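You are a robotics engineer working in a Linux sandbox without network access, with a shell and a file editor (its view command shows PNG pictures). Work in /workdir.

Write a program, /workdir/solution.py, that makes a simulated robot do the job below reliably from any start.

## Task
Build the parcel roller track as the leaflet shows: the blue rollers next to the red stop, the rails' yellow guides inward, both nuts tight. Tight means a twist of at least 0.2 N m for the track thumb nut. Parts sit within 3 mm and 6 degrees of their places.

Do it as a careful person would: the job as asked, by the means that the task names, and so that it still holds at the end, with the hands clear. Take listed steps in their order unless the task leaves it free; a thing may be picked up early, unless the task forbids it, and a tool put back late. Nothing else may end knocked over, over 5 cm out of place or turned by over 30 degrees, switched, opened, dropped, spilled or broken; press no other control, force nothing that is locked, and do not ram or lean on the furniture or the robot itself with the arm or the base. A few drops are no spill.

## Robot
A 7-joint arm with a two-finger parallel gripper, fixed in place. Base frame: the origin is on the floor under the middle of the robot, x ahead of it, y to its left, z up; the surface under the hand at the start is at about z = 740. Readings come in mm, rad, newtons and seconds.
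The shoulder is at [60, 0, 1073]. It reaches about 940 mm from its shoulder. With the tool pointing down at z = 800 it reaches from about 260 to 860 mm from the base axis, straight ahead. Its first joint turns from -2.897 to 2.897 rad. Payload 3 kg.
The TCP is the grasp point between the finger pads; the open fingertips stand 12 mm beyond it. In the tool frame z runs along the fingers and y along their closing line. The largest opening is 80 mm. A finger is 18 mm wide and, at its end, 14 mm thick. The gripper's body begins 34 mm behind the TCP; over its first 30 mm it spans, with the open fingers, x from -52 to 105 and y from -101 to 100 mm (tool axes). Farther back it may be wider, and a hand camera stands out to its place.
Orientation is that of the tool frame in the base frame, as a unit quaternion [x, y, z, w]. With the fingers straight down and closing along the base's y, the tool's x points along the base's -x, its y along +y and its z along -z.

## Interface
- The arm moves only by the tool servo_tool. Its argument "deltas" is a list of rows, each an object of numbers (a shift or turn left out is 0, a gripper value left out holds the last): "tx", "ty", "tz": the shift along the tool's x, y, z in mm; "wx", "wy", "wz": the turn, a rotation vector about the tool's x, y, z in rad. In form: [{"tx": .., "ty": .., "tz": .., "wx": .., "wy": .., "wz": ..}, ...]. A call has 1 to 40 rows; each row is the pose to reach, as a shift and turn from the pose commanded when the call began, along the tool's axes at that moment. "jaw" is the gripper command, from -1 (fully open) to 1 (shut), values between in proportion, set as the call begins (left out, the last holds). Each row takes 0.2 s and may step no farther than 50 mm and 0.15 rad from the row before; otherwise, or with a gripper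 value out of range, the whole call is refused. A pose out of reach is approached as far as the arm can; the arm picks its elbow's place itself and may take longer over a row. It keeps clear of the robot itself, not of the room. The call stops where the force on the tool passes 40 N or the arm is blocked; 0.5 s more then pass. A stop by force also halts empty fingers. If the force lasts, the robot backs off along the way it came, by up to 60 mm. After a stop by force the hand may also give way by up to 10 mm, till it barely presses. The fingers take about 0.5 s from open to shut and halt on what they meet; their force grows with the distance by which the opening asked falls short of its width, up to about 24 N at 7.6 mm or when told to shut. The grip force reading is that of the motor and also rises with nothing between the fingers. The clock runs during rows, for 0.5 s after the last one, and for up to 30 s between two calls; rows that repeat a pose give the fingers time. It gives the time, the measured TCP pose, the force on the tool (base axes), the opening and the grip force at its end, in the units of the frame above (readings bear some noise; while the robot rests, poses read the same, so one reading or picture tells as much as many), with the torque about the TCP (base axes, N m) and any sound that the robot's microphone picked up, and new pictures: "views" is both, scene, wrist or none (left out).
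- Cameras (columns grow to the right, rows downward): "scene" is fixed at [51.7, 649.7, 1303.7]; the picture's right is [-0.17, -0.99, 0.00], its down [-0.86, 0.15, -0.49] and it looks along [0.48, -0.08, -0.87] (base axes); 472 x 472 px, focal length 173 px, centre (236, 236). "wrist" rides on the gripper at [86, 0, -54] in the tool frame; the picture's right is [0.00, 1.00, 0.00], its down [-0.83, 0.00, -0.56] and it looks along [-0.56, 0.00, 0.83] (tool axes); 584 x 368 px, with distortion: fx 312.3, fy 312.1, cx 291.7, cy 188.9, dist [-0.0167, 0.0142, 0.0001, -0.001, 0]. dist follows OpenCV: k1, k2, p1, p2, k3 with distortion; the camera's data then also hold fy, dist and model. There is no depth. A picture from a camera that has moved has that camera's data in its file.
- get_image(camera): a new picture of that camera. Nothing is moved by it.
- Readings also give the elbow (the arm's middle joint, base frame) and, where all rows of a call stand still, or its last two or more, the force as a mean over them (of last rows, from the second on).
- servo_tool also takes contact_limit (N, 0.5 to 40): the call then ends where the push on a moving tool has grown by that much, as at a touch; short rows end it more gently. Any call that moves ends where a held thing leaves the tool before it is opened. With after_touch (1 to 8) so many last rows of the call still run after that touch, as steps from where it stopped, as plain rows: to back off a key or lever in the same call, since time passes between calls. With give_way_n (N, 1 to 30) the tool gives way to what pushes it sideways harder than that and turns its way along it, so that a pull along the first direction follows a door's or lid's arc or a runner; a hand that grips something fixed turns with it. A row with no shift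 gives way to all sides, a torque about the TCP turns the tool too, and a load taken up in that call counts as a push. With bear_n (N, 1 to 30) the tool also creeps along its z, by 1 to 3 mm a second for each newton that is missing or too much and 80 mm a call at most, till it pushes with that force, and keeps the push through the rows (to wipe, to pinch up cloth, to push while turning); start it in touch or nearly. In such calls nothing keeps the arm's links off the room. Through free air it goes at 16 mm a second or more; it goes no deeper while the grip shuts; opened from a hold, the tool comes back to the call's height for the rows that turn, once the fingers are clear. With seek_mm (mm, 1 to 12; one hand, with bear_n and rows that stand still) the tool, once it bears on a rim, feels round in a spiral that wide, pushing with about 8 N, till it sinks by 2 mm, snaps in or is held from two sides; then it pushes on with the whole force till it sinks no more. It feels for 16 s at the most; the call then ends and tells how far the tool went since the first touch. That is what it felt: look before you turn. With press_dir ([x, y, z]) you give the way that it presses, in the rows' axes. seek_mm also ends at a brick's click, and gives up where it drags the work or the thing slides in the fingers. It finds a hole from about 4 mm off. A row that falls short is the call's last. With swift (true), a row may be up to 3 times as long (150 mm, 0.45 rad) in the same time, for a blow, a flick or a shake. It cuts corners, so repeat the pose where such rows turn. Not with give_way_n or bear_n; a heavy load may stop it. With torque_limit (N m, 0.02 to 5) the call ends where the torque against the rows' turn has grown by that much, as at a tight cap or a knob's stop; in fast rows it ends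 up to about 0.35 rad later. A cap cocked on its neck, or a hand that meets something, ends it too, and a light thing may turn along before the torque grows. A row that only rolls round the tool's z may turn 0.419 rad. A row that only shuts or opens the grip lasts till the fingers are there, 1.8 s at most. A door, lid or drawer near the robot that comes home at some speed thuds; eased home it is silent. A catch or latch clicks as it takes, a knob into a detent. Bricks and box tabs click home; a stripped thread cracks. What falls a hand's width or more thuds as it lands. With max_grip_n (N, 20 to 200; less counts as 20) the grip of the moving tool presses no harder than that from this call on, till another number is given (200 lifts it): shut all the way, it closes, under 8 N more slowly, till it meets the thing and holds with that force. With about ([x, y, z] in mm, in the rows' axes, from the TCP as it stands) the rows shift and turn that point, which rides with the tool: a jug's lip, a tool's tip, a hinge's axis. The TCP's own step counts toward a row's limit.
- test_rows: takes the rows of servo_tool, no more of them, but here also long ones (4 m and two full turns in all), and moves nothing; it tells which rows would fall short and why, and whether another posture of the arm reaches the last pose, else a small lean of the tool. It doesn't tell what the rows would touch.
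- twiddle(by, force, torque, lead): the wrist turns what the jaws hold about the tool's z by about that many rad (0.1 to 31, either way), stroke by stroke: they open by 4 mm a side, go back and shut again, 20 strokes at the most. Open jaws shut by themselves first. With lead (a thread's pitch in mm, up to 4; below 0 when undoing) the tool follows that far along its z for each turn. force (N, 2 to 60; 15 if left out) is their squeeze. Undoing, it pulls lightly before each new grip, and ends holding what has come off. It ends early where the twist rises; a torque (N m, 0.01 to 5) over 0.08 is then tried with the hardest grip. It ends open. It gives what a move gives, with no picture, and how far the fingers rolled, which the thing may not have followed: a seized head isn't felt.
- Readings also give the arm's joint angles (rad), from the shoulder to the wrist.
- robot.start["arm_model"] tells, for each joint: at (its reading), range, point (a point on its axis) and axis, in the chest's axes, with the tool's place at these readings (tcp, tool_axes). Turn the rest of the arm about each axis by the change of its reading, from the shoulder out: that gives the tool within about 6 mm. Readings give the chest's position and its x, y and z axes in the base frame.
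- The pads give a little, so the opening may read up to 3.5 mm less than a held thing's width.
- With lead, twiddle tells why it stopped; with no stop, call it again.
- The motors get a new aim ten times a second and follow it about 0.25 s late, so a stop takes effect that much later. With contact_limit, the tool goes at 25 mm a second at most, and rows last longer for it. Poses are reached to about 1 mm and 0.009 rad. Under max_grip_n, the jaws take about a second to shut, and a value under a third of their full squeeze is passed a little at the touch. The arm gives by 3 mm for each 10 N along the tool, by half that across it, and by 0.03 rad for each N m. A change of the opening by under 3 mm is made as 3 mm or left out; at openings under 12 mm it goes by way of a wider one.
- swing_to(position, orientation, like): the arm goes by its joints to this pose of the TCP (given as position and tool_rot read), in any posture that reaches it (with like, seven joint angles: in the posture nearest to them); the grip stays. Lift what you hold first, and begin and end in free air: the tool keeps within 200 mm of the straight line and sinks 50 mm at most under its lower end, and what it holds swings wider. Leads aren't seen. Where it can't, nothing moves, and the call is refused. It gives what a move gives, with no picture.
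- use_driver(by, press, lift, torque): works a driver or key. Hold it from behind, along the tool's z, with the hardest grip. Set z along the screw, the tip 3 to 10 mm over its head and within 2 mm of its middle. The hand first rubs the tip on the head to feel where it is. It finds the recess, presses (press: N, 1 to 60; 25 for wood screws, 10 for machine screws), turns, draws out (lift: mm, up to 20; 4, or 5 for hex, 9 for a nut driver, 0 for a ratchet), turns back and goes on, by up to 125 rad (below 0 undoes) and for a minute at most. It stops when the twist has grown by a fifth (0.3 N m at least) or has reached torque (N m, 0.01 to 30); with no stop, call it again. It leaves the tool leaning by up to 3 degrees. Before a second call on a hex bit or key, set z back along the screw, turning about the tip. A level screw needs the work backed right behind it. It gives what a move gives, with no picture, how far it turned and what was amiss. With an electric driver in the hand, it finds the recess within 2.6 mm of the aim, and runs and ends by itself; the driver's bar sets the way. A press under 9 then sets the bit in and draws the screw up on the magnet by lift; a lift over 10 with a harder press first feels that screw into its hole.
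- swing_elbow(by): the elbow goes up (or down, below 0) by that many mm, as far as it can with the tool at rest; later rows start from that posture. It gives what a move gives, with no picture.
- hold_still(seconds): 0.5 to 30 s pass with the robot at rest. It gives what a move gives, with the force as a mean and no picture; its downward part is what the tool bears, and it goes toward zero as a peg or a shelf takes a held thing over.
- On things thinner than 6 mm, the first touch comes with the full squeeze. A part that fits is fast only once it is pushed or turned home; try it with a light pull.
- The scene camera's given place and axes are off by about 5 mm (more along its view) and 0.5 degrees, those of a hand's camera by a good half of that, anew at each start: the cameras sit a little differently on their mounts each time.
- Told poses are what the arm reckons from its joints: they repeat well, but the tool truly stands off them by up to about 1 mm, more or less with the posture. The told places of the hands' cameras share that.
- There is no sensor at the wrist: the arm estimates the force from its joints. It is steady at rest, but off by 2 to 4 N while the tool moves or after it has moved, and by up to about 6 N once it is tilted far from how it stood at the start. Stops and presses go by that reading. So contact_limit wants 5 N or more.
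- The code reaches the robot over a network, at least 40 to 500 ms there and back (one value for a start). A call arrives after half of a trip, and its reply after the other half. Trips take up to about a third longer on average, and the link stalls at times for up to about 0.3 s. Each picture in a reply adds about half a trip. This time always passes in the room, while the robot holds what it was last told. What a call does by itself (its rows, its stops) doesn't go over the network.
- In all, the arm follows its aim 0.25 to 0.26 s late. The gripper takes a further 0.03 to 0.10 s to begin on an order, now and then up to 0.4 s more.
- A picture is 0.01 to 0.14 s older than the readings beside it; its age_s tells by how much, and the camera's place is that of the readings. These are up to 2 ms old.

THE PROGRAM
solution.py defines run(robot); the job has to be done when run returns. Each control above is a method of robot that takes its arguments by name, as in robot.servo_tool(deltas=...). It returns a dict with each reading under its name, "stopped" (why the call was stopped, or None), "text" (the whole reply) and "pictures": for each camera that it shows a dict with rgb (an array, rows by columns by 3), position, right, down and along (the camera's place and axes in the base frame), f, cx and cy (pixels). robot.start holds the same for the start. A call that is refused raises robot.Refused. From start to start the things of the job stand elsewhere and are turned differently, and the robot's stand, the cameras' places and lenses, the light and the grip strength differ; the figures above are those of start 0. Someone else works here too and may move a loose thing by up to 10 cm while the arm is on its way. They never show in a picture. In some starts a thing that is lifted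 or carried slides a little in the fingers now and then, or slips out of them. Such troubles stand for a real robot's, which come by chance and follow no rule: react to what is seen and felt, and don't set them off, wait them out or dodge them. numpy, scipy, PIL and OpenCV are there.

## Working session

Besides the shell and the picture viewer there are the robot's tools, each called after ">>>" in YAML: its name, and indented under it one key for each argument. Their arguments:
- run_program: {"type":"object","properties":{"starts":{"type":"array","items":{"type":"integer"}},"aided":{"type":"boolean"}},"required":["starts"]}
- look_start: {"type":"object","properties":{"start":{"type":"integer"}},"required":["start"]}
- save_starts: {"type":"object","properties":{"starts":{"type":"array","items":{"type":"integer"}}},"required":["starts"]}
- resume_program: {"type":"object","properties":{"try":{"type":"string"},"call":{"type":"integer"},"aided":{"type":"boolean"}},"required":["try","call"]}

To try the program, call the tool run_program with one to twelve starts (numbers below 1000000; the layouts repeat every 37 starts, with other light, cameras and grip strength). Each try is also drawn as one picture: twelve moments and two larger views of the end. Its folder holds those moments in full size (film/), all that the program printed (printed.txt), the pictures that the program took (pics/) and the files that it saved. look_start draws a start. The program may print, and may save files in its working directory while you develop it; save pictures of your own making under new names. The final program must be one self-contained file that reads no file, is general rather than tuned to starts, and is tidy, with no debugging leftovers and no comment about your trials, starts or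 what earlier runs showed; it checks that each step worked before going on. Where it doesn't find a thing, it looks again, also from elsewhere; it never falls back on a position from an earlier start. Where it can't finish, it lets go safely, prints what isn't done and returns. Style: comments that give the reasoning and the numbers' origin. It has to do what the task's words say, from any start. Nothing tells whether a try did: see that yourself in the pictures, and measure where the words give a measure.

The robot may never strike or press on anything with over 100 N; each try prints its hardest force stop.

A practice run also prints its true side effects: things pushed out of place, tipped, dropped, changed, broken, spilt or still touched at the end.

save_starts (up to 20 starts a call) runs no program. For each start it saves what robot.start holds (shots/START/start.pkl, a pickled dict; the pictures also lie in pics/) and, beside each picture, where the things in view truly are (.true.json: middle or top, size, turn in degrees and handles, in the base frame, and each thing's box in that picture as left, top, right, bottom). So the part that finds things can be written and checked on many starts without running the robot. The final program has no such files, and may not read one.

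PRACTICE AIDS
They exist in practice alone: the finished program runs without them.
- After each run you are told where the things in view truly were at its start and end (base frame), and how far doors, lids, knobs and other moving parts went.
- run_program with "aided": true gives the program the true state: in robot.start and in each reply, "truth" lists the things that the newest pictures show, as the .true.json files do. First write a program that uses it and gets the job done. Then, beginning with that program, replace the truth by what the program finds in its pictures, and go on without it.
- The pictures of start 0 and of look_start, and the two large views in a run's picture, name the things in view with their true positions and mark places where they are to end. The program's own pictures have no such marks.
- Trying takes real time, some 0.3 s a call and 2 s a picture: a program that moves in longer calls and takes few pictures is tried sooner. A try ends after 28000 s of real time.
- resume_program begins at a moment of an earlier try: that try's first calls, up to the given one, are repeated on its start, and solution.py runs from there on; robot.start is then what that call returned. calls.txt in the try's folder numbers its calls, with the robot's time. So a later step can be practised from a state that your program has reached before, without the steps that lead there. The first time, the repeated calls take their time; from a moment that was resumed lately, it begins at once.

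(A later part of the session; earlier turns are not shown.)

```bash
cd /workdir; cat src/s5_arm.py src/s6_grips.py
```

```text
# ---------------------------------------------------------------- the arm

class Trouble(Exception):
    """A step went wrong in a way that another try may mend."""


class Slipped(Trouble):
    """The part is no longer between the fingers."""


DOWN = np.diag([-1.0, 1.0, -1.0])         # fingers down, the camera looking along +x


def facing(yaw, pitch=0.0):
    """Tool axes with the camera looking along this heading; pitch raises the view."""
    return turn(Z * yaw) @ turn(-Y * pitch) @ DOWN


def backed(tool, by):
    return shifted(tool, -tool[:3, 2] * by)


def lean_of(tool):
    return angle_between(-Z, tool[:3, 2])


def turn_between(a, b):
    return norm(turn_vector(a[:3, :3].T @ b[:3, :3]))


class Arm:
    """Moves the tool through poses in the base frame and keeps the latest readings."""

    def __init__(self, robot):
        self.robot = robot
        self.reply = robot.start
        self.shoulder = np.add(robot.start["chest position"], robot.start["arm_model"]["point"][1])
        self.gripping = 0.0               # the width of what the jaws hold

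    @property
    def pose(self):
        return tool_pose(self.reply)

    @property
    def width(self):
        return self.reply["width"]

    def bearing(self, place):
        return heading(place - self.shoulder)

    def split(self, pose):
        """A pose as seven numbers that can be blended: place, lean and yaw. The yaw is counted
        the way the last joint can turn: from 119 degrees right of the arm's bearing to 209 left."""
        lean = unit(np.array([pose[1, 2], -pose[0, 2], 0])) * lean_of(pose)
        yaw = heading(-turn(-lean) @ pose[:3, 0])
        middle = self.bearing(pose[:3, 3]) + 45 * DEG
        return np.r_[pose[:3, 3], lean, middle + wrapped(yaw - middle)]

    def strain(self, pose):
        """How awkward a pose is for the arm: about 1 for a lean of 15 degrees, infinite out of reach."""
        lean = lean_of(pose)
        # The last joint lies 210 behind the TCP and 88 aside of the wrist, which gets 719 from the shoulder.
        outward = pose[:3, 3] - 210 * pose[:3, 2] - self.shoulder
        stretch = norm(outward - 88 * unit(outward - (outward @ pose[:3, 2]) * pose[:3, 2]))
        if lean > 56 * DEG or stretch > 714:
            return np.inf
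        yaw = (self.split(pose)[6] - self.bearing(pose[:3, 3])) / DEG
        # Leaning back toward the robot folds the wrist, which is worse than reaching out.
        folded = max(0, -pose[:3, 2] @ level(self.bearing(pose[:3, 3])))
        return ((lean / (15 * DEG)) ** 2 + (folded / 0.4) ** 2 + (max(0, stretch - 702) / 8) ** 2
                + abs(yaw) / 300 + (max(0, abs(yaw - 45) - 150) / 10) ** 2)

    def between(self, start, goal, stride=45.0, swing=0.12):
        """Poses from start to goal in steps that the servo takes (50 mm and 0.15 rad at most)."""
        a, b = self.split(start), self.split(goal)
        steps = int(np.ceil(max(norm((b - a)[:3]) / stride, norm((b - a)[3:]) / swing, 1e-3)))
        blends = (a + (b - a) * k / steps for k in range(1, steps + 1))
        return [pose_of(each[:3], turn(each[3:6]) @ facing(each[6])) for each in blends]

    def through(self, goals, *steps):
        return [pose for a, b in zip([self.pose, *goals], goals) for pose in self.between(a, b, *steps)]

    def rows(self, poses):
        back = inverse(self.pose)         # rows count from the commanded pose: the same, unless the tool presses
        steps = [np.r_[step[:3, 3], turn_vector(step[:3, :3])] for step in (back @ pose for pose in poses)]
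        return [dict(zip(("tx", "ty", "tz", "wx", "wy", "wz"), map(float, step))) for step in steps]

    def reaches(self, *goals):
        """Asks the robot whether the arm gets through these poses."""
        reply = self.robot.test_rows(deltas=self.rows(self.through(goals, 300, 1.0)))
        note("   test_rows", {k: v for k, v in reply.items() if k != "pictures"})  #D
        return True

    def servo(self, poses, opening=None, **options):
        """One call through these poses. Returns why it was stopped, or None."""
        if opening is not None:
            options["jaw"] = float(np.clip(1 - opening / 40, -1, 1))
            self.gripping = 0.0
        self.reply = self.robot.servo_tool(deltas=self.rows(poses), **options)
        if self.reply["stopped"] or "reach" in self.reply["text"]: note("   stop:", (self.reply["stopped"] or "")[:70], [l[:120] for l in self.reply["text"].split("\n") if "reach" in l or "sound" in l or "heard" in l])  #D
        if self.width < self.gripping / 2:
            self.gripping = 0.0
            raise Slipped("the part slipped out of the fingers")
        return self.reply["stopped"]

    def go(self, *goals, stride=45.0, picture=False, **options):
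        """Straight through the goals. Returns why it was stopped, or None."""
        poses = self.through(goals, stride)
        if picture:                       # the arm lags by 0.25 s and a picture by 0.14 s: let it come to rest
            poses.append(poses[-1])
        while poses:
            # A call takes 40 rows, and a rotation vector under half a turn.
            number = next((k for k, pose in enumerate(poses) if k == 40 or turn_between(self.pose, pose) > 2.8), len(poses))
            now, poses = poses[:number], poses[number:]
            stopped = self.servo(now, views="wrist" if picture and not poses else "none", **options)
            if stopped:
                return stopped
            if poses:
                if norm((now[-1] - self.pose)[:3, 3]) > 10 or turn_between(now[-1], self.pose) > 0.1:
                    return "the arm fell short of a pose"
                poses[:1] = self.between(self.pose, poses[0], stride)
        return None

    def move(self, *goals, **options):
        """The same through free air, where the tool has to arrive."""
        stopped = self.go(*goals, **options)
        if stopped or norm((goals[-1] - self.pose)[:3, 3]) > 5 or turn_between(goals[-1], self.pose) > 3 * DEG:
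            note("   SHORT", goals[-1][:3, 3], (goals[-1] - self.pose)[:3, 3], turn_between(goals[-1], self.pose) / DEG, np.array(self.reply["joint angles"]))  #D
            raise Trouble(stopped or "the arm fell short of a pose")

    def settle(self, goal, tolerance):
        """The joints stick by up to a millimetre; repeat the correction until the tool is this close sideways."""
        for _ in range(8):
            off = (goal - self.pose)[:3, 3]
            if norm(off[:2]) < tolerance and abs(off[2]) < 1.5 and turn_between(goal, self.pose) < tolerance * DEG:
                return
            self.move(goal)

    def sink(self, height, **options):
        return self.go(shifted(self.pose, Z * (height - self.pose[2, 3])), stride=5, **options)

    def press(self, height):
        """Aims the tool straight down at this height. The arm gives by 0.3 mm a newton, so where
        something is in the way it stays above; returns where, and takes the load off again."""
        stopped = self.sink(height)
        reached = self.pose[2, 3]
        note("  press", reached - height, np.array(self.reply["contact_force"]))  #D
        if reached > height + 0.7 and not stopped:
            self.go(shifted(self.pose, Z * (reached - height)))
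        return reached

    def jaws(self, opening):
        self.servo([self.pose], opening=opening)


# ---------------------------------------------------------------- grips and seats

class Grip:
    def __init__(self, pose, width, cost):
        self.pose, self.width, self.cost = pose, width, cost      # the tool's pose in the part's coordinates

    @property
    def opening(self):
        """3.5 mm to spare on each side; to under 12 mm the jaws would go by way of a wider opening."""
        return max(self.width + 7, 13)


def pinches(kind, closing, width, anchors, cost=0.0, top=Z):
    """The grips that close along one axis of a part, coming from all around that axis in steps of
    10 degrees. Each anchor is a point for the pads to cover, how far the tips pass it, and a cost."""
    grips = []
    for (anchor, past, extra), angle, flip in product(anchors, all_round(36), (1, -1)):
        y, z = flip * closing, turn(closing * angle) @ -top
        grip = Grip(pose_of(anchor - z * (12 - past), np.c_[np.cross(y, z), y, z]), width, cost + extra)
        if hand_shape(grip.opening).distance(apply(inverse(grip.pose), kind.shape.corners)).min() > 1.5:
            grips.append(grip)
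    return grips


@cache
def grips_of(kind):
    if kind is BLOCK:
        # By its top, 8 deep leaves the tips 4 over the wall, and 6 lifts the palm over the stop.
        # The anchors beside the middle are for one that lies, or stands close to something.
        top = [((0, 0, 18), 4, 0), ((0, 0, 19), 3, 0.7)]
        places = [(aside, z, past) for aside in (-1, 0, 1) for z in (18, 12, 6) for past in (4, 2)]
        return (pinches(kind, X, 20, top + [((0, 4 * y, z), past, 3.5 - past / 2) for y, z, past in places])
                + pinches(kind, Y, 12, top + [((6 * x, 0, z), past, 3.5 - past / 2) for x, z, past in places], cost=1.2)
                + pinches(kind, Z, 22, [((0, y, 11), 4, 0) for y in (-3, 3)], cost=4, top=Y))
    if kind in ROLLERS:                   # 6 past the axis keeps the tips over the socket
        anchors = [((0, 0, z), past, abs(z) / 8 + (6 - past) / 2) for z in (0, -12, 12, -28, 28) for past in (6, 4)]
        return [grip for spin in np.arange(-20, 21, 5) * DEG
                for grip in pinches(kind, level(spin), 26, anchors, top=level(spin + 90 * DEG))
                if grip.pose[1, 2] < -0.5]
    if kind is STOP:                      # 13 deep keeps the tips over the blue roller
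        return (pinches(kind, X, 14, [((0, y, z), 6, abs(y) / 10 + (55 - z) / 8) for y in (0, -22, 22) for z in (55, 32, 9)])
                + pinches(kind, Y, 60, [((x, 0, z), 4, (52 - z) / 20) for x in (-2, 2) for z in (52, 32)], cost=1.5)
                + pinches(kind, Z, 62, [((x, y, 31), 4, 0) for x in (-2, 2) for y in (-20, 0, 20)], cost=3, top=X))
    if kind is RAIL:                      # by the guide, just beside the stud, the tips over the rollers
        return pinches(kind, Y, 4, [((x, -23, 16.6), past, (abs(x) - 16) / 10 + (6 - past) / 2)
                                    for x in (-16, 16, -40, 40) for past in (6, 3)])
    return [grip for spin in all_round(24)[:12]               # the nut by its head
            for grip in pinches(kind, level(spin), 27, [((0, 0, 26), 5, 0)])]


@cache
def twins(kind):
    """The turns of a part that leave it as it was."""
    if kind in ROLLERS:
        return [pose_of(axes=turn(Y * flip) @ turn(Z * spin * DEG)) for flip in (0, np.pi) for spin in range(-20, 21, 5)]
    return [pose_of(axes=turn(Z * angle)) for angle in all_round({RAIL: 1, NUT: 24}.get(kind, 2))]


class Seat:
    """Where a part belongs, in the frame's coordinates."""

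    def __init__(self, name, kind, place, entry, axes=UPRIGHT):
        self.name, self.kind, self.pose = name, kind, pose_of(place, axes)
        self.entry = entry                # from how far above that it may meet something
        self.thread = 6.4 if kind is NUT else 0.0     # how far above that it rests until it is screwed down
        self.part = None

    def takes(self, pose):
        """Whether a part at this pose sits here; a little stricter than the task's 3 mm and 6 degrees."""
        kind, off = self.kind, inverse(self.pose) @ pose
        shift = apply(off, kind.middle) - kind.middle
        shift[2] -= np.clip(shift[2], 0, self.thread)
        if kind.shape.boxes:
            angle = min(turn_between(off, twin) for twin in twins(kind))
        else:                             # round parts may have any spin
            angle = min(angle_between(off[:3, 2], twin[:3, 2]) for twin in twins(kind))
        if norm(shift) < 20: note("  off seat", shift, angle / DEG)  #D
        return norm(shift) < 2.5 and angle < 5 * DEG


def leaflet_steps():
    """The seats in the leaflet's order. Within a step the middle comes first: there the choice of grips
    is smallest, and no steel roller has to pass over another. The near rail goes on last, because
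    it would be in the palm's way when the other is taken from beside the frame."""
    walls = (("far", 1), ("near", -1))
    seats = [Seat(f"block at {x} in the {wall} wall", BLOCK, (x, side * POCKET_Y, 20), 10)
             for wall, side in walls for x in sorted(STATIONS, key=abs)]
    seats += [Seat(f"{kind.name} at {x}", kind, (x, 0, 37), 8, LEVEL)
              for kind, stations in ((STEEL, (0, -50, -100)), (BLUE, (50, 100))) for x in stations]
    seats += [Seat("red stop", STOP, (SOCKET_X, 0, 6), 22)]
    seats += [Seat(f"{wall} rail", RAIL, (0, side * PIN_Y, BOSS_TOP), 16, turn(Z * (1 - side) * np.pi / 2))
              for wall, side in walls]
    return seats + [Seat(f"{wall} nut", NUT, (0, side * PIN_Y, BOSS_TOP + 4), 12) for wall, side in walls]
```

```bash
cd /workdir; cat src/s7_table.py
```

```text
# ---------------------------------------------------------------- what is where

CELL = 5.0                                # of the maps of the table
GRID = np.dstack([*np.mgrid[-1000:1000:CELL, -1000:1000:CELL], np.full((400, 400), TABLE)])


def cells(points):
    return tuple(np.clip(np.rint(points[:, :2] / CELL).astype(int) + 200, 0, 399).T)


def room(tool, opening, obstacles):
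    """The least gap between the hand at this pose and the table or an obstacle."""
    hand = hand_shape(round(opening))
    gap = apply(tool, hand.corners)[:, 2].min() - TABLE
    return gap if gap < 0 else min(gap, hand.gap(apply(inverse(tool), obstacles)))


class Bench:
    """Keeps track of the things on the table, and takes the hand about between them."""

    def __init__(self, arm, seats):
        self.arm, self.seats = arm, seats
        self.mount = told_mount(arm.robot.start)
        self.tint = None
        self.frame = self.leaflet = None
        self.loose = []
        self.held = None                  # the part in the fingers ...
        self.hold = None                  # ... and its pose in the tool frame
        self.bare = np.zeros(GRID.shape[:2], bool)        # where the table has been seen with nothing on it
        self.tabletop = np.zeros_like(self.bare)          # between the kit's parts there surely is table

    def bodies(self, but=()):
        seated = [seat for seat in self.seats if seat.part]
        for seat in seated:
            seat.part.pose = self.frame.pose @ shifted(seat.pose, Z * seat.thread)
        if self.held:
            self.held.pose = self.arm.pose @ self.hold
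        known = [self.frame, self.leaflet, self.held] + [seat.part for seat in seated] + self.loose
        return [part for part in known if part and part not in but]

    def missing(self):
        """The kinds of which fewer parts are known than seats are empty."""
        known = Counter(part.kind for part in self.loose + [self.held] if part)
        return list(Counter(seat.kind for seat in self.seats if not seat.part) - known)

    def obstacles(self, *but):
        """Points all over the known bodies."""
        points = np.vstack([np.empty((0, 3))] + [body.skin for body in self.bodies(but=(*but, self.held))])
        return points[points[:, 2] > TABLE + 1]

    def relief(self, *but):
        """A map of how high they reach."""
        heights, points = np.full(GRID.shape[:2], TABLE), self.obstacles(*but)
        np.maximum.at(heights, cells(points), points[:, 2])
        return heights

    def free_spots(self, part):
        """A few places on the bare table near a part, and the map of how much room there is round each place."""
        free = self.bare & self.tabletop & (self.relief(part) == TABLE)
        free[cells(part.skin)] |= part.bottom < TABLE + 2
        space = CELL * cv2.distanceTransform(np.uint8(free), cv2.DIST_L2, 5)
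        reach = np.linalg.norm((GRID - self.arm.shoulder)[..., :2], axis=2)
        merit = np.minimum(space, 100) - 0.06 * np.linalg.norm(GRID - part.middle, axis=2)
        merit[np.abs(reach - 570) > 170] = -np.inf
        spots = []
        for _ in range(6):
            spots.append(GRID.reshape(-1, 3)[merit.argmax()])
            merit[np.linalg.norm(GRID - spots[-1], axis=2) < 40] = -np.inf
        return spots, space

    # ---- moving

    def travel(self, *goals, **options):
        """Through the goals, 8 mm clear of all that is on the way, but no higher: a part that slips
        out then doesn't bounce far. Things that aren't of the kit, like the scanner, are under 30 tall."""
        arm = self.arm
        load = hand_shape(round(max(arm.width, options.get("opening", 0)))).skin
        if self.held:
            load = np.vstack([load, apply(self.hold, self.held.shape.skin)])
        unseen = 62 if STOP in self.missing() else 30
        tops = cv2.dilate(np.maximum(self.relief(), TABLE + unseen), np.ones((5, 5))) + 8
        way = [arm.pose] + arm.through(goals, 25)
        loads = (apply(pose, load) for pose in way)
        heights = [pose[2, 3] + max(0, (tops[cells(each)] - each[:, 2]).max()) for pose, each in zip(way, loads)]
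        # Without dips; up a row early and down a row late, because the arm cuts corners.
        heights = np.minimum(np.maximum.accumulate(heights), np.maximum.accumulate(heights[::-1])[::-1])
        way = [shifted(pose, Z * (height - pose[2, 3])) for pose, height in zip(way, maximum_filter(heights, 3))]
        arm.move(way[0], *way, way[-1], goals[-1], stride=30, **options)

    # ---- looking

    def view(self):
        return View(self.arm.reply, self.mount, self.tint)

    def screened(self, view, *but):
        view.screens = [(body.shape, body.pose) for body in self.bodies(but)]
        return view

    def look(self, target, distance, aside=0.0, pitch=0.0):
        """A picture centred on a place, from the robot's side of it or so far round to the left."""
        arm = self.arm
        axes = facing(arm.bearing(target) + aside * DEG, pitch * DEG)
        camera = axes @ self.mount[:3, :]
        tool = pose_of(target - camera[:, 2] * distance - camera[:, 3], axes)
        for _ in range(10):
            reach = norm((tool[:3, 3] - arm.shoulder)[:2])
            if arm.strain(tool) < 6 and room(shifted(tool, -Z * 10), 80, self.obstacles()) > 10 and reach > 290:
                break
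            tool = shifted(tool, level(arm.bearing(target)) * (30 if reach < 400 else -30))
        jaws = {} if self.held else {"opening": 80}
        try:
            self.travel(tool, picture=True, **jaws)
        except Slipped:
            raise
        except Trouble:                   # a picture from a little short of there does as well
            arm.go(arm.pose, picture=True, **jaws)
        return self.view()

    def find_frame(self):
        """Sweeps the table from high up, to both sides of where the hand starts."""
        start = self.arm.bearing(self.arm.pose[:3, 3])
        for aside, radius in [(a, 430) for a in (0, 35, 70, -35, -70)] + [(a, 340) for a in (-52, -17, 17, 52, 90)]:
            yaw = start + aside * DEG
            tool = pose_of(self.arm.shoulder * (1, 1, 0) + level(yaw) * radius + Z * (TABLE + 290), facing(yaw, 8 * DEG))
            self.arm.move(tool, picture=True, opening=80)
            for frame in search(self.view(), FRAME, enough=0.35)[:1]:
                note("frame?", frame.middle, frame.score, frame.info)  #D
                if self.calibrate(frame):
                    return
        raise Trouble("the frame is nowhere to be seen")

    def calibrate(self, frame):
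        """The camera sits up to 7 mm off its told place. Pictures of the frame from four sides agree
        only with the true mount, and the pads in them show where the TCP is; all is solved together."""
        views = [self.look(frame.middle, 260, aside, pitch) for aside, pitch in ((-60, 0), (0, -12), (65, 0), (130, -8))]
        mount, pose = calibration(views, self.mount, frame.pose)
        poses = [pose, pose @ pose_of(axes=turn(Z * np.pi))]      # only the socket tells its ends apart
        supports = [np.mean([view.support(frame.shape, each)[0] for view in views]) for each in poses]
        note("calibrated", mount[:3, 3], supports, pose[:3, 3], heading(pose[:3, 0]) / DEG)  #D
        if max(supports) < 0.6:
            return False
        pose = poses[np.argmax(supports)]
        self.mount, self.frame = mount, Part(FRAME, pose)
        # Most of what lies round the frame is bare table: that gives the colour that all others are counted from.
        ring = apply(pose, level(all_round(300)) * (200, 140, 0))
        tones = [view.read(view.tones, view.project(ring[self.screened(view).shows(ring)])) for view in views]
        self.tint = np.median(np.vstack(tones), axis=0)[:2]
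        return True

    def find_leaflet(self):
        """It stands close behind the frame, so the hand has to know of it."""
        for aside in (5, 20, -10):
            yaw = self.arm.bearing(self.frame.middle) + aside * DEG
            self.travel(pose_of(self.frame.middle - level(yaw) * 220 + Z * 280, facing(yaw, 25 * DEG)), picture=True)
            found = search(self.screened(self.view()), LEAFLET, self.frame.middle, 450, enough=0.5)
            note("leaflet", [(apply(inverse(self.frame.pose), p.pose[:3, 3]), p.score) for p in found[:2]])  #D
            if found:
                self.leaflet = min(found, key=lambda board: norm(board.middle - self.frame.middle))
                return

    def review(self, view):
        """Brings the map of the bare table and the loose parts up to date with a picture.
        Forgets the parts that are plainly not where they were, and returns them."""
        pixels = view.project(GRID)
        plain = cv2.erode(np.uint8(view.coloured("table") & view.open), np.ones((5, 5))) > 0
        self.bare |= view.read(plain, pixels) & view.inside(pixels) & (np.linalg.norm(GRID - view.eye, axis=2) < 500)
        gone = []
        for part in list(self.loose):
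            in_sight = self.screened(view, part).shows(part.core).mean()
            away = norm(part.middle - view.eye)
            if in_sight < 0.4 or away > 420:
                continue
            again = refined([view], part, 1.5, new=False)
            if again.score > 0.6:         # of two sightings the nearer counts more
                if again.score * 300 / away > part.score or norm(again.middle - part.middle) > 1.5 and again.score > 0.75:
                    part.pose, part.score = again.pose, again.score * 300 / away
            elif in_sight > 0.9 and again.score < 0.45:
                gone.append(part)
                self.loose.remove(part)
                note("  gone", part.kind.name, self.local(part.middle), again.score, getattr(again, "info", None))  #D
        return gone

    def local(self, points):
        return apply(inverse(self.frame.pose), points)

    def admit(self, part, view):
        """Takes note of a newly found part, if it is within reach and in no known body's place."""
        if (norm((part.middle - self.arm.shoulder)[:2]) < 950
                and all(body.distance(part.core).min() > 0.5 for body in self.bodies())):
            note("  new", part.kind.name, self.local(part.middle), "up", part.pose[2, :3], part.score, part.rough, part.info)  #D
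            part.score *= 300 / norm(part.middle - view.eye)
            self.loose.append(part)

    def scan(self, view, kinds, near=None, within=0):
        """Searches a picture for parts of these kinds that stand as they were laid out."""
        for kind in kinds:
            self.screened(view, *(part for part in self.loose if part.kind is kind))
            for part in search(view, kind, near, within):
                self.admit(part, view)

    def spots(self):
        """Places to search: rings round the frame, as far as the arm can work."""
        places = [apply(self.frame.pose, level(angle * DEG) * radius)
                  for radius in (270, 440) for angle in (20, -30, -90, -160, 160, 70)]
        return [place for place in places if 330 < norm((place - self.arm.shoulder)[:2]) < 900]

    def survey(self):
        """Looks over the table, from up to three sides, until all parts of the kit are found."""
        for aside, place in product((0, 60, -60), self.spots()):
            if not self.missing():
                break
            view = self.look(place, 310, aside, -8)
            self.review(view)
            self.scan(view, self.missing())
        things = np.vstack([apply(body.pose, body.shape.corners) for body in self.loose + [self.frame]])
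        outline = cv2.convexHull(np.array(cells(things), np.int32)[::-1].T.copy())
        self.tabletop |= cv2.dilate(cv2.fillConvexPoly(np.zeros(GRID.shape[:2]), outline, 1), np.ones((9, 9))) > 0
        note("survey", Counter(p.kind.name for p in self.loose))  #D

    def hunt(self, kind, place):
        """Finds a part that has fallen or been moved: at the place where it was lost, round it, or
        anywhere on the table. Whatever it has knocked away there is searched for with it."""
        wanted, place = {kind}, np.r_[place[:2], TABLE + 20]
        ring = [place + aside for aside in level(all_round(6) + self.arm.bearing(place)) * 150]
        for attempt, spot in enumerate([place, place] + ring + self.spots()):
            if not wanted & set(self.missing()):
                return
            if not 300 < norm((spot - self.arm.shoulder)[:2]) < 920:
                continue
            distance = max(180, 130 + kind.radius) + (50 if attempt else 0)
            views = [self.look(spot, distance, aside, -8) for aside in ((-50, 50, 160) if attempt == 1 else (-95, 0, 110))]
            wanted |= {part.kind for view in views for part in self.review(view)}
            for each in wanted & set(self.missing()):
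                views = [self.screened(view) for view in views]
                note("  hunt", each.name, attempt, self.local(spot), round(time.process_time()))  #D
                for part in search_fallen(views, each, self.bodies(), spot):
                    if each in self.missing():
                        self.admit(part, views[1])
```

```bash
cd /workdir; cat src/s8_job.py
```

```text
# ---------------------------------------------------------------- choosing grips

HOVER = 45.0                              # from here the camera has a part in the middle of its picture


def crowding(gap):
    """The cost of a narrow gap beside the hand; under 1 mm it would touch."""
    return np.inf if gap < 1 else 3 / min(gap, 10)


def room_along(tools, grip, obstacles):
    gap = np.inf
    for tool in tools:
        if gap > 0:
            gap = min(gap, room(tool, grip.opening, obstacles))
    return gap


def room_to_pick(part, grip, obstacles):
    tool = part.pose @ grip.pose
    gap = room_along([tool, backed(tool, 15), backed(tool, HOVER), shifted(tool, Z * 15)], grip, obstacles)
    if part.kind in ROLLERS and abs(part.bottom - TABLE - part.kind.raised) < 2:      # over their board
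        gap = min(gap, apply(tool, hand_shape(grip.opening).corners)[:, 2].min() - part.bottom)
    return gap


def room_to_place(grip, target, obstacles):
    tool = target @ grip.pose
    return room_along([tool, shifted(tool, Z * 15), backed(tool, 30)], grip, obstacles)


class Planner:
    """Chooses which part to take, by which grip, and where to bring it."""

    def __init__(self, arm, bench):
        self.arm, self.bench = arm, bench

    def cheapest(self, parts, targets, lean):
        """The best (part, grip, target) with room for the hand at both ends, or None. targets are poses
        with their costs; lean limits the tool's there. The dear checks are made for the best ones only."""
        arm, order, queue = self.arm, count(), []
        obstacles = cache(self.bench.obstacles)
        heights = np.array([target[2] for target, _ in targets])

        def push(cost, *plan):
            if cost < np.inf:
                heappush(queue, (cost, next(order), *plan))

        @cache
        def suiting(grip):
            """The targets at which this grip leaves the hand upright enough and off the table."""
            lowest = (apply(grip.pose, hand_shape(grip.opening).corners) @ heights[:, :3].T).min(0) + heights[:, 3]
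            upright = -heights[:, :3] @ grip.pose[:3, 2] > np.cos(lean)
            return [targets[k] for k in np.flatnonzero(upright & (lowest > TABLE + 1))]

        for part in parts:
            for grip in grips_of(part.kind):
                if part.pose[2, :3] @ grip.pose[:3, 2] < -0.55:
                    push(grip.cost + 3 * part.misses.count(grip) + len(part.misses) / 2, "reach", part, grip, None)
        refusals = 0
        while queue and refusals < 12:
            cost, _, stage, part, grip, target = heappop(queue)
            if stage == "reach" and suiting(grip):
                push(cost + arm.strain(part.pose @ grip.pose), "pick", part, grip, None)
            elif stage == "pick":
                cost += crowding(room_to_pick(part, grip, obstacles(part)))
                for target, extra in suiting(grip) if cost < np.inf else ():
                    push(cost + extra + arm.strain(target @ grip.pose), "place", part, grip, target)
            elif stage == "place":
                push(cost + crowding(room_to_place(grip, target, obstacles(part))), "arm", part, grip, target)
            elif stage == "arm":
                tool = part.pose @ grip.pose
                note(f"  plan cost {cost:.2f}", self.bench.local(part.middle), "->", self.bench.local(target[:3, 3]), "width", grip.width, "leans", [round(lean_of(p @ grip.pose) / DEG) for p in (part.pose, target)], "yaws", [round((arm.split(p @ grip.pose)[6] - arm.bearing(p[:3, 3])) / DEG) for p in (part.pose, target)], "room", room_to_pick(part, grip, obstacles(part)), room_to_place(grip, target, obstacles(part)), round(time.process_time()))  #D
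                if cost < 4 or arm.reaches(backed(tool, HOVER), tool, target @ grip.pose):
                    return part, grip, target
                refusals += 1
        return None

    def to_seat(self, parts, seat):
        return self.cheapest(parts, [(self.bench.frame.pose @ seat.pose @ twin, 0) for twin in twins(seat.kind)], 36 * DEG)

    def to_table(self, part):
        """The hand can tip a part by 80 degrees at most, and not in a tight place. So a fallen one is
        stood up on the table; failing that, laid on its side if it is upside down; or just moved."""
        kind, axes = part.kind, part.pose[:3, :3]
        # Blocks and nuts right themselves from up to 24 degrees, the tall stop from only 10.
        tilts = (-10, 10) if kind in (BLOCK, NUT) else ()
        standing = [(kind.stance, 0)] + [(turn(axis * tilt * DEG), 1) for axis in (X, Y) for tilt in tilts]
        lying = [(turn(X * side * (90 + tilt) * DEG), abs(tilt) / 10) for side in (-1, 1) for tilt in (0, *tilts)]
        for stances in (standing, lying if axes[2, 2] < -0.7 else [], [(axes, 0)]):
            targets = self.on_table(part, stances)
            plan = self.cheapest([part], targets, 46 * DEG) if targets else None
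            if plan:
                return plan
        return None

    def on_table(self, part, stances):
        """Poses for a part on free spots of the table, with their costs."""
        kind, targets = part.kind, []
        spots, space = self.bench.free_spots(part)
        for spot, (stance, cost), yaw in product(spots, stances, all_round(12)):
            axes = turn(Z * yaw) @ stance
            target = kind.pose(spot + Z * kind.height(axes), axes)
            free = space[cells(apply(target, kind.shape.corners))].min()
            if axes[2, 2] < 0.7:          # to stand it up later the hand leans to its top: best across the arm's reach
                cost += 8 * abs(axes[:, 2 if axes[2, 2] > -0.7 else 1] @ level(self.arm.bearing(spot)))
            if free > 10:
                targets.append((target, cost + 200 / free))
        return targets

    def detour(self, goal):
        """Poses to pass on the way to a goal, so that a part that slips out can be taken up again."""
        bench, here = self.bench, self.arm.pose
        kind = bench.held.kind
        if kind in ROLLERS:
            # One that falls alongside others lodges between them. So it is drawn off the
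            # board lengthwise, and crosses those in the frame before it is turned.
            axis = unit(bench.held.pose[:3, 2] * (1, 1, 0))
            drawn = shifted(here, axis * np.clip(axis @ (goal - here)[:3, 3], -100, 100))
            return [drawn, pose_of(goal[:3, 3], here[:3, :3])] if kind is BLUE else [drawn]
        if kind is not BLOCK:
            return []
        # The fingers can't get a block out of the empty socket: keep 30 mm away from that.
        ends = bench.local([here[:3, 3], goal[:3, 3]])
        corners = [np.array([SOCKET_X + x, y, ends[1, 2]]) for x in (-44, 44) for y in (-68, 68)]

        def length(via):
            way = np.vstack([np.linspace(a, b, 30) for a, b in zip([ends[0], *via], [*via, ends[1]])])[:, :2]
            over = (np.abs(way[1:] - (SOCKET_X, 0)) < (38, 61)).all(1)
            return np.linalg.norm(np.diff(way, axis=0), axis=1) @ (1 + 20 * over)

        via = min((via for number in range(3) for via in permutations(corners, number)), key=length)
        turns = self.arm.between(here, goal, 10, 0.02)
        return [pose_of(apply(bench.frame.pose, corner), turns[len(turns) * (k + 1) // (len(via) + 1)][:3, :3])
                for k, corner in enumerate(via)]


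# ---------------------------------------------------------------- the job

class Fitter:
    """Takes parts from the table and puts them into their seats."""

    def __init__(self, arm, bench):
        self.arm, self.bench, self.planner = arm, bench, Planner(arm, bench)

    def pick(self, part, grip):
        arm, bench = self.arm, self.bench
        before = part.middle
        part.misses.append(grip)
        bench.travel(backed(part.pose @ grip.pose, HOVER), opening=grip.opening, picture=True)
        # Someone may have moved it, or put a block beside it, while the arm was on its way.
        view, part.score = bench.view(), 0
        gone = bench.review(view)
        bench.scan(view, [BLOCK] if part.kind is BLOCK else [], before, 150)
        note("  hover", part.middle - before, part.score, gone and "GONE")  #D
        if part.score == 0:
            bench.loose = [other for other in bench.loose if other is not part]
            gone.append(part)
        for other in gone:
            bench.hunt(other.kind, other.middle)
        if gone or room_to_pick(part, grip, bench.obstacles(part)) < 0.5:
            raise Trouble("things are no longer where they were")
        tool = part.pose @ grip.pose
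        arm.move(backed(tool, 16))
        arm.settle(backed(tool, 16), 0.7)
        met = arm.go(tool, contact_limit=7) and norm((arm.pose - tool)[:3, 3]) > 2
        if not met:
            arm.jaws(0)
        note("  shut", met, arm.width, apply(inverse(tool), arm.pose[:3, 3]))  #D
        if met or not grip.width - 3.5 < arm.width < grip.width + 2:
            self.let_go(grip.opening)
            bench.loose.remove(part)
            bench.hunt(part.kind, part.middle)
            raise Trouble("the fingers did not get hold of the part")
        # The pads centre the part and square it; along their faces it stays as it stood.
        drift = inverse(arm.pose) @ tool
        bench.hold = pose_of(drift[:3, 3] * (1, 0, 1), turn(turn_vector(drift[:3, :3]) * Y)) @ inverse(grip.pose)
        bench.held, arm.gripping = part, arm.width
        bench.loose.remove(part)

    def let_go(self, opening):
        """Opens the jaws and draws the fingers back along their length."""
        self.bench.held = None
        self.arm.jaws(opening)
        self.arm.go(backed(self.arm.pose, HOVER), picture=True)

    def check_hold(self, view):
        """Fits the part as it sits in the fingers, where it may have slid down."""
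        bench, part, tool = self.bench, self.bench.held, self.arm.pose
        bench.screened(view, *bench.bodies())
        closing = tool[:3, 1]
        axes = np.c_[unit(np.cross(closing, Z)), closing, np.cross(unit(np.cross(closing, Z)), closing)]
        # A small part's distance from the camera is too vague to tell a shift along the pads from a slide.
        spread = (0.04 if part.kind.radius < 30 else 1, 0.1, 2, 0.003, 0.03, 0.006)
        best, surest = None, 0.45
        for slide in (0, 2.5, 5, 8, 12):
            guess = shifted(tool @ bench.hold, -Z * slide)
            pose = fit([view], part.shape, guess, spread, apply(inverse(guess), tool[:3, 3]), axes, (6, 4, 3, 2, 1.5, 1))
            support = view.support(part.shape, pose)[0]
            if support > surest + 0.05:
                best, surest = pose, support
            if surest > 0.75:
                break
        was = tool @ bench.hold; note("  in hand", *(["NONE"] if best is None else [axes.T @ (apply(best, part.kind.middle) - apply(was, part.kind.middle)), axes.T @ turn_vector(best[:3, :3] @ was[:3, :3].T) / DEG]), surest)  #D
        if best is not None:
            bench.hold = inverse(tool) @ best

    def check_frame(self, view):
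        """Fits the frame in the same picture as the part, so that the arm's own error drops out."""
        bench, frame = self.bench, self.bench.frame
        pivot = bench.local(self.arm.pose[:3, 3])
        pose = fit([bench.screened(view, frame)], frame.shape, frame.pose, (1, 1, 0.03, 0, 0, 0.0005), pivot)
        support, shown = view.support(frame.shape, pose)
        note("  frame", bench.local(apply(pose, pivot)) - pivot, (heading(pose[:3, 0]) - heading(frame.pose[:3, 0])) / DEG, support, shown)  #D
        if support > 0.6:
            frame.pose = pose

    def insert(self, seat, place, grip):
        """Lowers the held part into its seat; returns whether it went all the way."""
        arm, bench = self.arm, self.bench

        def tool_at(height):
            return shifted(bench.frame.pose @ place @ inverse(bench.hold), Z * height)

        bench.travel(*self.planner.detour(tool_at(seat.entry + 8)), tool_at(seat.entry + 8), picture=True)
        for attempt in range(3):
            view = bench.view()
            self.check_hold(view)
            self.check_frame(view)
            arm.settle(tool_at(seat.entry + 2), 0.35 if seat.kind in (RAIL, NUT) else 0.55)
            home = tool_at(seat.thread)[2, 3]
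            if arm.sink(home + 2.5, contact_limit=10):        # it has met a rim: feel round for the way in
                note("  blocked", arm.pose[2, 3] - home, np.array(arm.reply["contact_force"]))  #D
                arm.servo([arm.pose] * 5, bear_n=10, seek_mm=3, press_dir=list(-arm.pose[2, :3]))
            reached = arm.press(home - 2)
            note("  down", (arm.pose - tool_at(seat.thread))[:3, 3], np.array(arm.reply["contact_force"]))  #D
            if reached < home + 2.5:      # on a rim it would stand at least 5 higher
                return True
            arm.move(shifted(arm.pose, Z * (seat.entry + 8)), tool_at(seat.entry + 8), picture=True)
        return False

    def put_down(self, target, grip):
        """Sets the held part on the table, and looks how it has come to rest."""
        arm, bench, part = self.arm, self.bench, self.bench.held
        bench.travel(shifted(target @ inverse(bench.hold), Z * 15), picture=True)
        self.check_hold(bench.view())
        # The grip stays as planned, since there may be just room for that; only a slide is made up for.
        tool = target @ grip.pose
        sunk = TABLE - apply(tool @ bench.hold, part.shape.corners)[:, 2].min()
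        arm.move(shifted(tool, Z * (sunk + 4)))
        arm.press(tool[2, 3] + max(sunk, 0))
        self.let_go(grip.opening)
        bench.hunt(part.kind, apply(target, part.kind.middle))

    def inspect(self, seat):
        """Looks whether the part just released sits in its seat. The tilt of a long one shows only from the side."""
        bench, kind = self.bench, seat.kind
        views = [bench.view()]
        part = Part(kind, bench.frame.pose @ shifted(seat.pose, Z * seat.thread))
        if kind is not BLOCK:
            across = heading(part.pose[:3, 1 if kind is RAIL else 0]) - self.arm.bearing(part.middle)
            views.append(bench.look(part.middle, 150 + kind.radius / 2, wrapped(across, np.pi) / DEG))
        part = refined([bench.screened(view) for view in views], part, 1.5, new=False)
        note("  inspect", part.score, getattr(part, "info", None))  #D
        if part.score > 0.45 and seat.takes(inverse(bench.frame.pose) @ part.pose):
            seat.part = part
        else:
            bench.hunt(kind, part.middle)

    def advance(self, seat):
        """Does the next thing that brings a part nearer to this seat."""
        bench, planner = self.bench, self.planner
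        parts = [part for part in bench.loose if part.kind is seat.kind]
        if not parts:
            bench.survey()
            bench.hunt(seat.kind, bench.frame.middle)
            if seat.kind in bench.missing():
                raise GiveUp(f"no {seat.kind.name} is to be found")
            return
        wanted = Part(seat.kind, bench.frame.pose @ seat.pose).skin[::5]
        in_the_way = [part for part in parts if part.distance(wanted).min() < 20]
        for part in in_the_way:
            if seat.takes(inverse(bench.frame.pose) @ part.pose):     # it has fallen right into place
                bench.loose.remove(part)
                seat.part = part
                return
        plan = planner.to_seat(in_the_way or parts, seat)
        if plan:
            part, grip, target = plan
            place = inverse(bench.frame.pose) @ target
            self.pick(part, grip)
            if self.insert(seat, place, grip):
                self.let_go(grip.opening)
                self.inspect(seat)
            else:
                self.set_aside(grip)
            return
        for part in in_the_way or parts:
            plan = planner.to_table(part)
            if plan:
                self.pick(*plan[:2])
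                self.put_down(plan[2], plan[1])
                return
        raise GiveUp("no grip")

    def set_aside(self, grip):
        raise GiveUp("insertion failed")

    def fill(self, seat):
        bench = self.bench
        for _ in range(14):
            try:
                self.advance(seat)
            except Slipped as trouble:
                print(f"{seat.name}: {trouble}")
                part, bench.held = bench.held, None
                place = apply(self.arm.pose @ bench.hold, part.kind.middle)
                note("  DROP", part.kind.name, bench.local(place))  #D
                bench.hunt(part.kind, place)
            except Trouble as trouble:
                print(f"{seat.name}: {trouble}")
                note("  TROUBLE", trouble)  #D
                if bench.held:
                    self.set_aside(None)
            if seat.part:
                return
        raise GiveUp("too many tries")

    def tighten(self, seat):
        arm, bench = self.arm, self.bench

        def tool_at():
            place = apply(bench.frame.pose @ seat.pose, Z * (31 + seat.thread))
            return pose_of(place, facing(arm.bearing(place)))

        bench.travel(backed(tool_at(), 25), opening=38)
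        for _ in range(6):
            arm.settle(pose_of(tool_at()[:3, 3], facing(arm.split(arm.pose)[6])), 0.5)
            arm.reply = arm.robot.twiddle(by=25, force=15, torque=0.3, lead=1.0)
            note("  twiddle", {k: v for k, v in arm.reply.items() if k not in ("pictures", "text", "joint angles", "elbow", "chest position", "chest axes", "tool_rot")}, arm.reply["text"].split("\n")[-2:], (arm.pose - tool_at())[:3, 3])  #D
            seat.thread = max(0, seat.thread - arm.reply["fingers rolled"] / (2 * np.pi))
            if arm.reply["stopped"]:
                break
        self.let_go(40)
        seat.thread, seat.part = 0, None
        self.inspect(seat)


class GiveUp(Exception):
    """The job can't be finished."""


def run(robot):
    seats = leaflet_steps()
    arm = Arm(robot)
    bench = Bench(arm, seats)
    fitter = Fitter(arm, bench)
    try:
        bench.find_frame()
        bench.find_leaflet()
        bench.survey()
        for seat in seats:
            note(seat.name, arm.reply["time_s"], round(time.process_time()))  #D
            fitter.fill(seat)
            if seat.kind is NUT:
                fitter.tighten(seat)
    except GiveUp as reason:
        note("NOT DONE", reason)  #D
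        print(f"Not done: {reason}")
```

```bash
cd /workdir; cat dev/mk.py dev/devlog.py dev/brief.sh; python dev/mk.py dev/devlog.py; (time python dev/mock.py 0 0.3) 2>&1 | tail -30
```

```text
import sys,glob,pickle
src=''.join(open(f).read() for f in sorted(glob.glob('/workdir/src/s*.py')))
for f in sys.argv[1:]:
    src+='\n'+open(f).read()
if 'MOUNTS' in src: src+='\nMOUNTS=%r\n'%pickle.dumps({k:v.tolist() for k,v in pickle.load(open('/workdir/tmp/mounts.pkl','rb')).items()})
src=src.replace('pickle.loads(MOUNTS)[0]','np.array(pickle.loads(MOUNTS)[0])')
open('/workdir/solution.py','w').write(src.rstrip()+'\n')
import time, pickle
def _fmt(x):
    if isinstance(x,np.ndarray): return '['+' '.join(f'{v:.2f}' for v in x.ravel())+']'
    if isinstance(x,(float,np.floating)): return f'{x:.2f}'
    if isinstance(x,(list,tuple)): return '('+' '.join(map(_fmt,x))+')'
    return str(x)
_log=open('log.txt','w')
def note(*a): print(*map(_fmt,a),file=_log,flush=True)
_view=Bench.view; _n=[0]
def _saving(self):
    r=dict(self.arm.reply); _n[0]+=1
    pickle.dump(dict(reply=r,mount=self.mount,tint=self.tint,bodies=[(b.kind.name,b.pose) for b in self.bodies()]),open(f'p{_n[0]:03d}.pkl','wb'))
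    _log.write(f'[p{_n[0]}]')
    return _view(self)
Bench.view=_saving
#!/bin/bash
# the unusual lines of a log
grep -v "^  frame\|press\|  down\|shut None\|in hand\|hover\|off seat\|inspect\|^  plan cost [0-3]\." $1 | sed 's/\[p[0-9]*\]\(\[p[0-9]*\]\)*\(\[p[0-9]*\]\)/\2/' | awk '/^survey|\]survey/{f=1} f' | grep -v "^[a-z].* [0-9.]* [0-9]*$" | cut -c1-${2:-190}
block at -50 in the far wall: the part slipped out of the fingers
   mock: rests block [111. -62.  40.] [-1.  0. -0.]
block at 100 in the near wall: the part slipped out of the fingers
   mock: rests block [ 262. -109.    6.] [-0.  1.  0.]
block at 100 in the near wall: the part slipped out of the fingers
   mock: rests block [ 288. -114.   11.] [-0.  0.  1.]
   mock: rests steel roller [-62.   1.  50.] [-0.09  1.    0.  ]
   mock: HAND HITS steel roller -4.7 [-58.  -6.  70.]
steel roller at -50: the part slipped out of the fingers
steel roller at -100: the part slipped out of the fingers
mock end 545 s 296 calls 150 real; seated 20 of 20

real	2m30.114s
user	2m40.510s
sys	0m1.140s
```

>>> run_program:
  starts: [3,2]

```text
start 3: the program ran to its end; ended at 939 s after 309 calls; force stops 0; side effects: none; picture: runs/019_start3/film.png
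truly, at the start (base frame, mm): track frame middle [348.0, 604.0, 769.0], turned -53.0 degrees; bearing block middle [346.0, 315.0, 751.0], turned -62.0 degrees; bearing block middle [389.0, 266.0, 751.0], turned -62.0 degrees; bearing block middle [397.0, 203.0, 751.0], turned -56.0 degrees; bearing block middle [373.0, 343.0, 751.0], turned -68.0 degrees; bearing block middle [393.0, 307.0, 751.0], turned -41.0 degrees; bearing block middle [454.0, 288.0, 751.0], turned -42.0 degrees; bearing block middle [520.0, 414.0, 751.0], turned -56.0 degrees; bearing block middle [399.0, 383.0, 751.0], turned -80.0 degrees; bearing block middle [448.0, 352.0, 751.0], turned -32.0 degrees; bearing block middle [457.0, 400.0, 751.0], turned -37.0 degrees; steel roller middle [22.0, 697.0, 759.0], turned 42.0 degrees; steel roller middle [64.0, 735.0, 759.0], turned 42.0 degrees; steel roller middle [147.0, 810.0, 759.0], turned 42.0 degrees; blue brake roller middle [-19.0, 659.0, 759.0], turned 42.0 degrees; blue brake roller middle [105.0, 772.0, 759.0], turned 42.0 degrees
truly, at the end (base frame, mm): track frame middle [347.0, 604.0, 769.0], turned -53.0 degrees; bearing block middle [369.0, 683.0, 771.0], turned -54.0 degrees; bearing block middle [399.0, 642.0, 771.0], turned -53.0 degrees; bearing block middle [339.0, 722.0, 771.0], turned 127.0 degrees; bearing block middle [429.0, 602.0, 771.0], turned -53.0 degrees; steel roller middle [348.0, 604.0, 777.0], turned -53.0 degrees; steel roller middle [318.0, 644.0, 777.0], turned -54.0 degrees; steel roller middle [287.0, 685.0, 777.0], turned -53.0 degrees; blue brake roller middle [377.0, 564.0, 777.0], turned -53.0 degrees; blue brake roller middle [407.0, 524.0, 777.0], turned -53.0 degrees; guide rail middle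 [406.0, 647.0, 793.0], turned -53.0 degrees; guide rail middle [290.0, 560.0, 793.0], turned 127.0 degrees; red end stop middle [425.0, 501.0, 777.0], turned -53.0 degrees; track thumb nut middle [412.0, 652.0, 802.0], turned -84.0 degrees; track thumb nut middle [283.0, 556.0, 802.0], turned -73.0 degrees; ribbed board middle [63.0, 735.0, 745.0], turned -48.0 degrees

start 2: the program ran to its end; ended at 919 s after 326 calls; force stops 0; side effects: none; picture: runs/019_start2/film.png
truly, at the start (base frame, mm): track frame middle [384.0, 609.0, 769.0], turned -42.0 degrees; bearing block middle [366.0, 309.0, 751.0], turned -51.0 degrees; bearing block middle [307.0, 348.0, 751.0], turned -58.0 degrees; bearing block middle [544.0, 267.0, 751.0], turned -71.0 degrees; bearing block middle [360.0, 391.0, 751.0], turned -45.0 degrees; bearing block middle [401.0, 330.0, 751.0], turned -43.0 degrees; bearing block middle [425.0, 301.0, 751.0], turned -49.0 degrees; bearing block middle [519.0, 459.0, 751.0], turned -70.0 degrees; bearing block middle [432.0, 349.0, 751.0], turned -80.0 degrees; bearing block middle [560.0, 375.0, 751.0], turned -53.0 degrees; bearing block middle [517.0, 405.0, 751.0], turned -54.0 degrees; steel roller middle [33.0, 677.0, 759.0], turned 56.0 degrees; steel roller middle [64.0, 724.0, 759.0], turned 56.0 degrees; steel roller middle [127.0, 816.0, 759.0], turned 56.0 degrees; blue brake roller middle [1.0, 631.0, 759.0], turned 56.0 degrees; blue brake roller middle [96.0, 770.0, 759.0], turned 56.0 degrees
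truly, at the end (base frame, mm): track frame middle [384.0, 609.0, 769.0], turned -42.0 degrees; bearing block middle [427.0, 656.0, 771.0], turned -43.0 degrees; bearing block middle [353.0, 723.0, 771.0], turned -42.0 degrees; bearing block middle [390.0, 690.0, 771.0], turned -42.0 degrees; bearing block middle [464.0, 622.0, 771.0], turned -42.0 degrees; steel roller middle [384.0, 609.0, 777.0], turned -43.0 degrees; steel roller middle [347.0, 643.0, 777.0], turned -43.0 degrees; steel roller middle [310.0, 676.0, 777.0], turned -43.0 degrees; blue brake roller middle [422.0, 576.0, 777.0], turned -43.0 degrees; blue brake roller middle [458.0, 541.0, 777.0], turned -43.0 degrees; guide rail middle [432.0, 662.0, 793.0], turned -43.0 degrees; guide rail middle [336.0, 556.0, 793.0], turned 138.0 degrees; red end stop middle [480.0, 521.0, 777.0], turned 138.0 degrees; track thumb nut middle [330.0, 549.0, 802.0], turned -20.0 degrees; track thumb nut middle [438.0, 668.0, 802.0], turned -49.0 degrees; track leaflet middle [613.0, 698.0, 873.0], turned -45.0 degrees
```

```bash
cd /workdir; for s in 3 2; do cat runs/019_start$s/printed.txt; bash dev/brief.sh runs/019_start$s/log.txt 420; done
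```

```text
survey Counter({'block': 10, 'steel roller': 3, 'nut': 2, 'rail': 2, 'blue roller': 2, 'stop': 1})
   stop: stopped in row 2: the force on the tool changed by as much as was aske ()
  blocked 7.48 [-1.00 -0.80 3.10]
   stop: stopped in row 5: it sank and bears again, or is held from two sides;  ()
   stop: stopped in row 2: the force on the tool changed by as much as was aske ()
  blocked 6.50 [-0.70 -1.20 0.80]
   stop: stopped in row 5: it sank and bears again, or is held from two sides;  ()
  twiddle {'stopped': None, 'time_s': 638.7, 'position': [412.7, 650.2, 822.1], 'contact_force': [-1.8, -0.9, 1.2], 'mean force': [-1.82, -0.49, 0.86], 'moment': [0.17, -0.14, 0.08], 'width': 40.9, 'grasp_force': 0.1, 'fingers rolled': 17.628, 'strokes': 7} (fingers rolled: 17.628 strokes: 7) [0.34 -2.03 -1.46]
  twiddle {'stopped': None, 'time_s': 710.2, 'position': [412.3, 651.3, 820.0], 'contact_force': [-0.7, -0.2, -0.2], 'mean force': [-0.48, 0.33, -0.36], 'moment': [-0.03, -0.02, 0.15], 'width': 40.9, 'grasp_force': 0.1, 'fingers rolled': 18.85, 'strokes': 7} (fingers rolled: 18.85 strokes: 7) [-0.06 -0.93 -0.75]
  twiddle {'stopped': 'the twist at the wrist rose to the torque asked for', 'time_s': 734.2, 'position': [412.4, 651.4, 817.4], 'contact_force': [-1.5, -0.8, 1.5], 'mean force': [-1.48, -0.94, 1.4], 'moment': [0.14, -0.07, 0.2], 'width': 40.9, 'grasp_force': 0.1, 'fingers rolled': 1.641, 'strokes': 3} (strokes: 3 stopped: the twist at the wrist rose to the torque asked for) [0.04 -0.83 -0.35]
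  twiddle {'stopped': None, 'time_s': 837.9, 'position': [283.6, 556.8, 822.3], 'contact_force': [-1.8, 0.1, -0.2], 'mean force': [-1.87, 0.25, -0.03], 'moment': [-0.03, -0.09, 0.16], 'width': 40.9, 'grasp_force': 0.1, 'fingers rolled': 17.977, 'strokes': 7} (fingers rolled: 17.977 strokes: 7) [0.06 0.26 -1.24]
  twiddle {'stopped': None, 'time_s': 899.0, 'position': [283.7, 556.5, 820.5], 'contact_force': [-2.4, -1.2, 0.4], 'mean force': [-2.31, -1.28, 0.59], 'moment': [0.08, -0.09, 0.14], 'width': 40.9, 'grasp_force': 0.1, 'fingers rolled': 15.708, 'strokes': 6} (fingers rolled: 15.708 strokes: 6) [0.16 -0.04 -0.18]
  twiddle {'stopped': 'the twist at the wrist rose to the torque asked for', 'time_s': 933.7, 'position': [283.8, 555.4, 817.3], 'contact_force': [-2.3, 0.5, 0.5], 'mean force': [-2.38, 0.46, 0.59], 'moment': [-0.09, -0.07, 0.11], 'width': 40.9, 'grasp_force': 0.0, 'fingers rolled': 4.102, 'strokes': 4} (strokes: 4 stopped: the twist at the wrist rose to the torque asked for) [0.26 -1.14 -0.88]
survey Counter({'block': 10, 'steel roller': 3, 'nut': 2, 'blue roller': 2, 'rail': 2, 'stop': 1})
   stop: stopped in row 2: the force on the tool changed by as much as was aske ()
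  blocked 8.93 [0.70 -2.80 1.00]
   stop: stopped in row 5: it sank and bears again, or is held from two sides;  ()
   stop: stopped in row 2: the force on the tool changed by as much as was aske ()
  blocked 7.33 [-0.20 -0.50 -0.30]
   stop: stopped in row 5: it sank and bears again, or is held from two sides;  ()
  plan cost 4.41 [200.24 -195.03 11.29] -> [-100.00 -64.00 20.00] width 12 leans (0 0) yaws (-88 66) room 2.00 6.00 42
   test_rows {'stopped': None, 'text': 'would fall short: row 4, 5, 6 (row 4: joint 7 at its end (1 is at the shoulder); short by 2.0 mm and 0.244 rad; another posture of the arm reaches the last pose)', 'would fall short': 'row 4, 5, 6 (row 4: joint 7 at its end (1 is at the shoulder); short by 2.0 mm and 0.244 rad; another posture of the arm reaches the last pose)'}
   stop: stopped in row 2: the force on the tool changed by as much as was aske ()
  blocked 8.21 [-0.20 -1.40 -1.10]
   stop: stopped in row 5: it sank and bears again, or is held from two sides;  ()
  twiddle {'stopped': None, 'time_s': 645.8, 'position': [438.0, 668.0, 821.0], 'contact_force': [-0.5, 0.3, -1.5], 'mean force': [-0.44, 0.48, -1.48], 'moment': [-0.05, 0.09, 0.05], 'width': 40.9, 'grasp_force': 0.1, 'fingers rolled': 20.769, 'strokes': 8} (fingers rolled: 20.769 strokes: 8) [-0.12 -0.57 -2.57]
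  twiddle {'stopped': 'the twist at the wrist rose to the torque asked for', 'time_s': 726.5, 'position': [438.0, 667.6, 817.5], 'contact_force': [-0.4, 0.9, -2.8], 'mean force': [-0.35, 1.05, -2.78], 'moment': [-0.2, 0.12, -0.04], 'width': 40.9, 'grasp_force': 0.0, 'fingers rolled': 17.104, 'strokes': 8} (strokes: 8 stopped: the twist at the wrist rose to the torque asked for) [-0.12 -0.97 -2.76]
  twiddle {'stopped': None, 'time_s': 820.8, 'position': [330.3, 549.7, 821.5], 'contact_force': [-0.2, 0.0, -0.2], 'mean force': [-0.67, -0.1, -0.46], 'moment': [0.04, 0.19, 0.01], 'width': 40.9, 'grasp_force': 0.1, 'fingers rolled': 17.977, 'strokes': 7} (fingers rolled: 17.977 strokes: 7) [0.41 -0.35 -2.04]
  twiddle {'stopped': None, 'time_s': 892.6, 'position': [330.7, 549.5, 818.1], 'contact_force': [-2.6, -0.5, -0.3], 'mean force': [-2.28, -0.6, -0.41], 'moment': [0.08, -0.09, 0.15], 'width': 40.9, 'grasp_force': 0.1, 'fingers rolled': 18.85, 'strokes': 7} (fingers rolled: 18.85 strokes: 7) [0.81 -0.55 -2.58]
  twiddle {'stopped': 'the twist at the wrist rose to the torque asked for', 'time_s': 914.2, 'position': [330.1, 550.0, 817.9], 'contact_force': [-0.6, 0.5, -1.1], 'mean force': [-0.68, 0.58, -1.2], 'moment': [-0.07, 0.15, -0.05], 'width': 40.6, 'grasp_force': 0.0, 'fingers rolled': 1.518, 'strokes': 3} (strokes: 3 stopped: the twist at the wrist rose to the torque asked for) [0.21 -0.05 0.22]
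```

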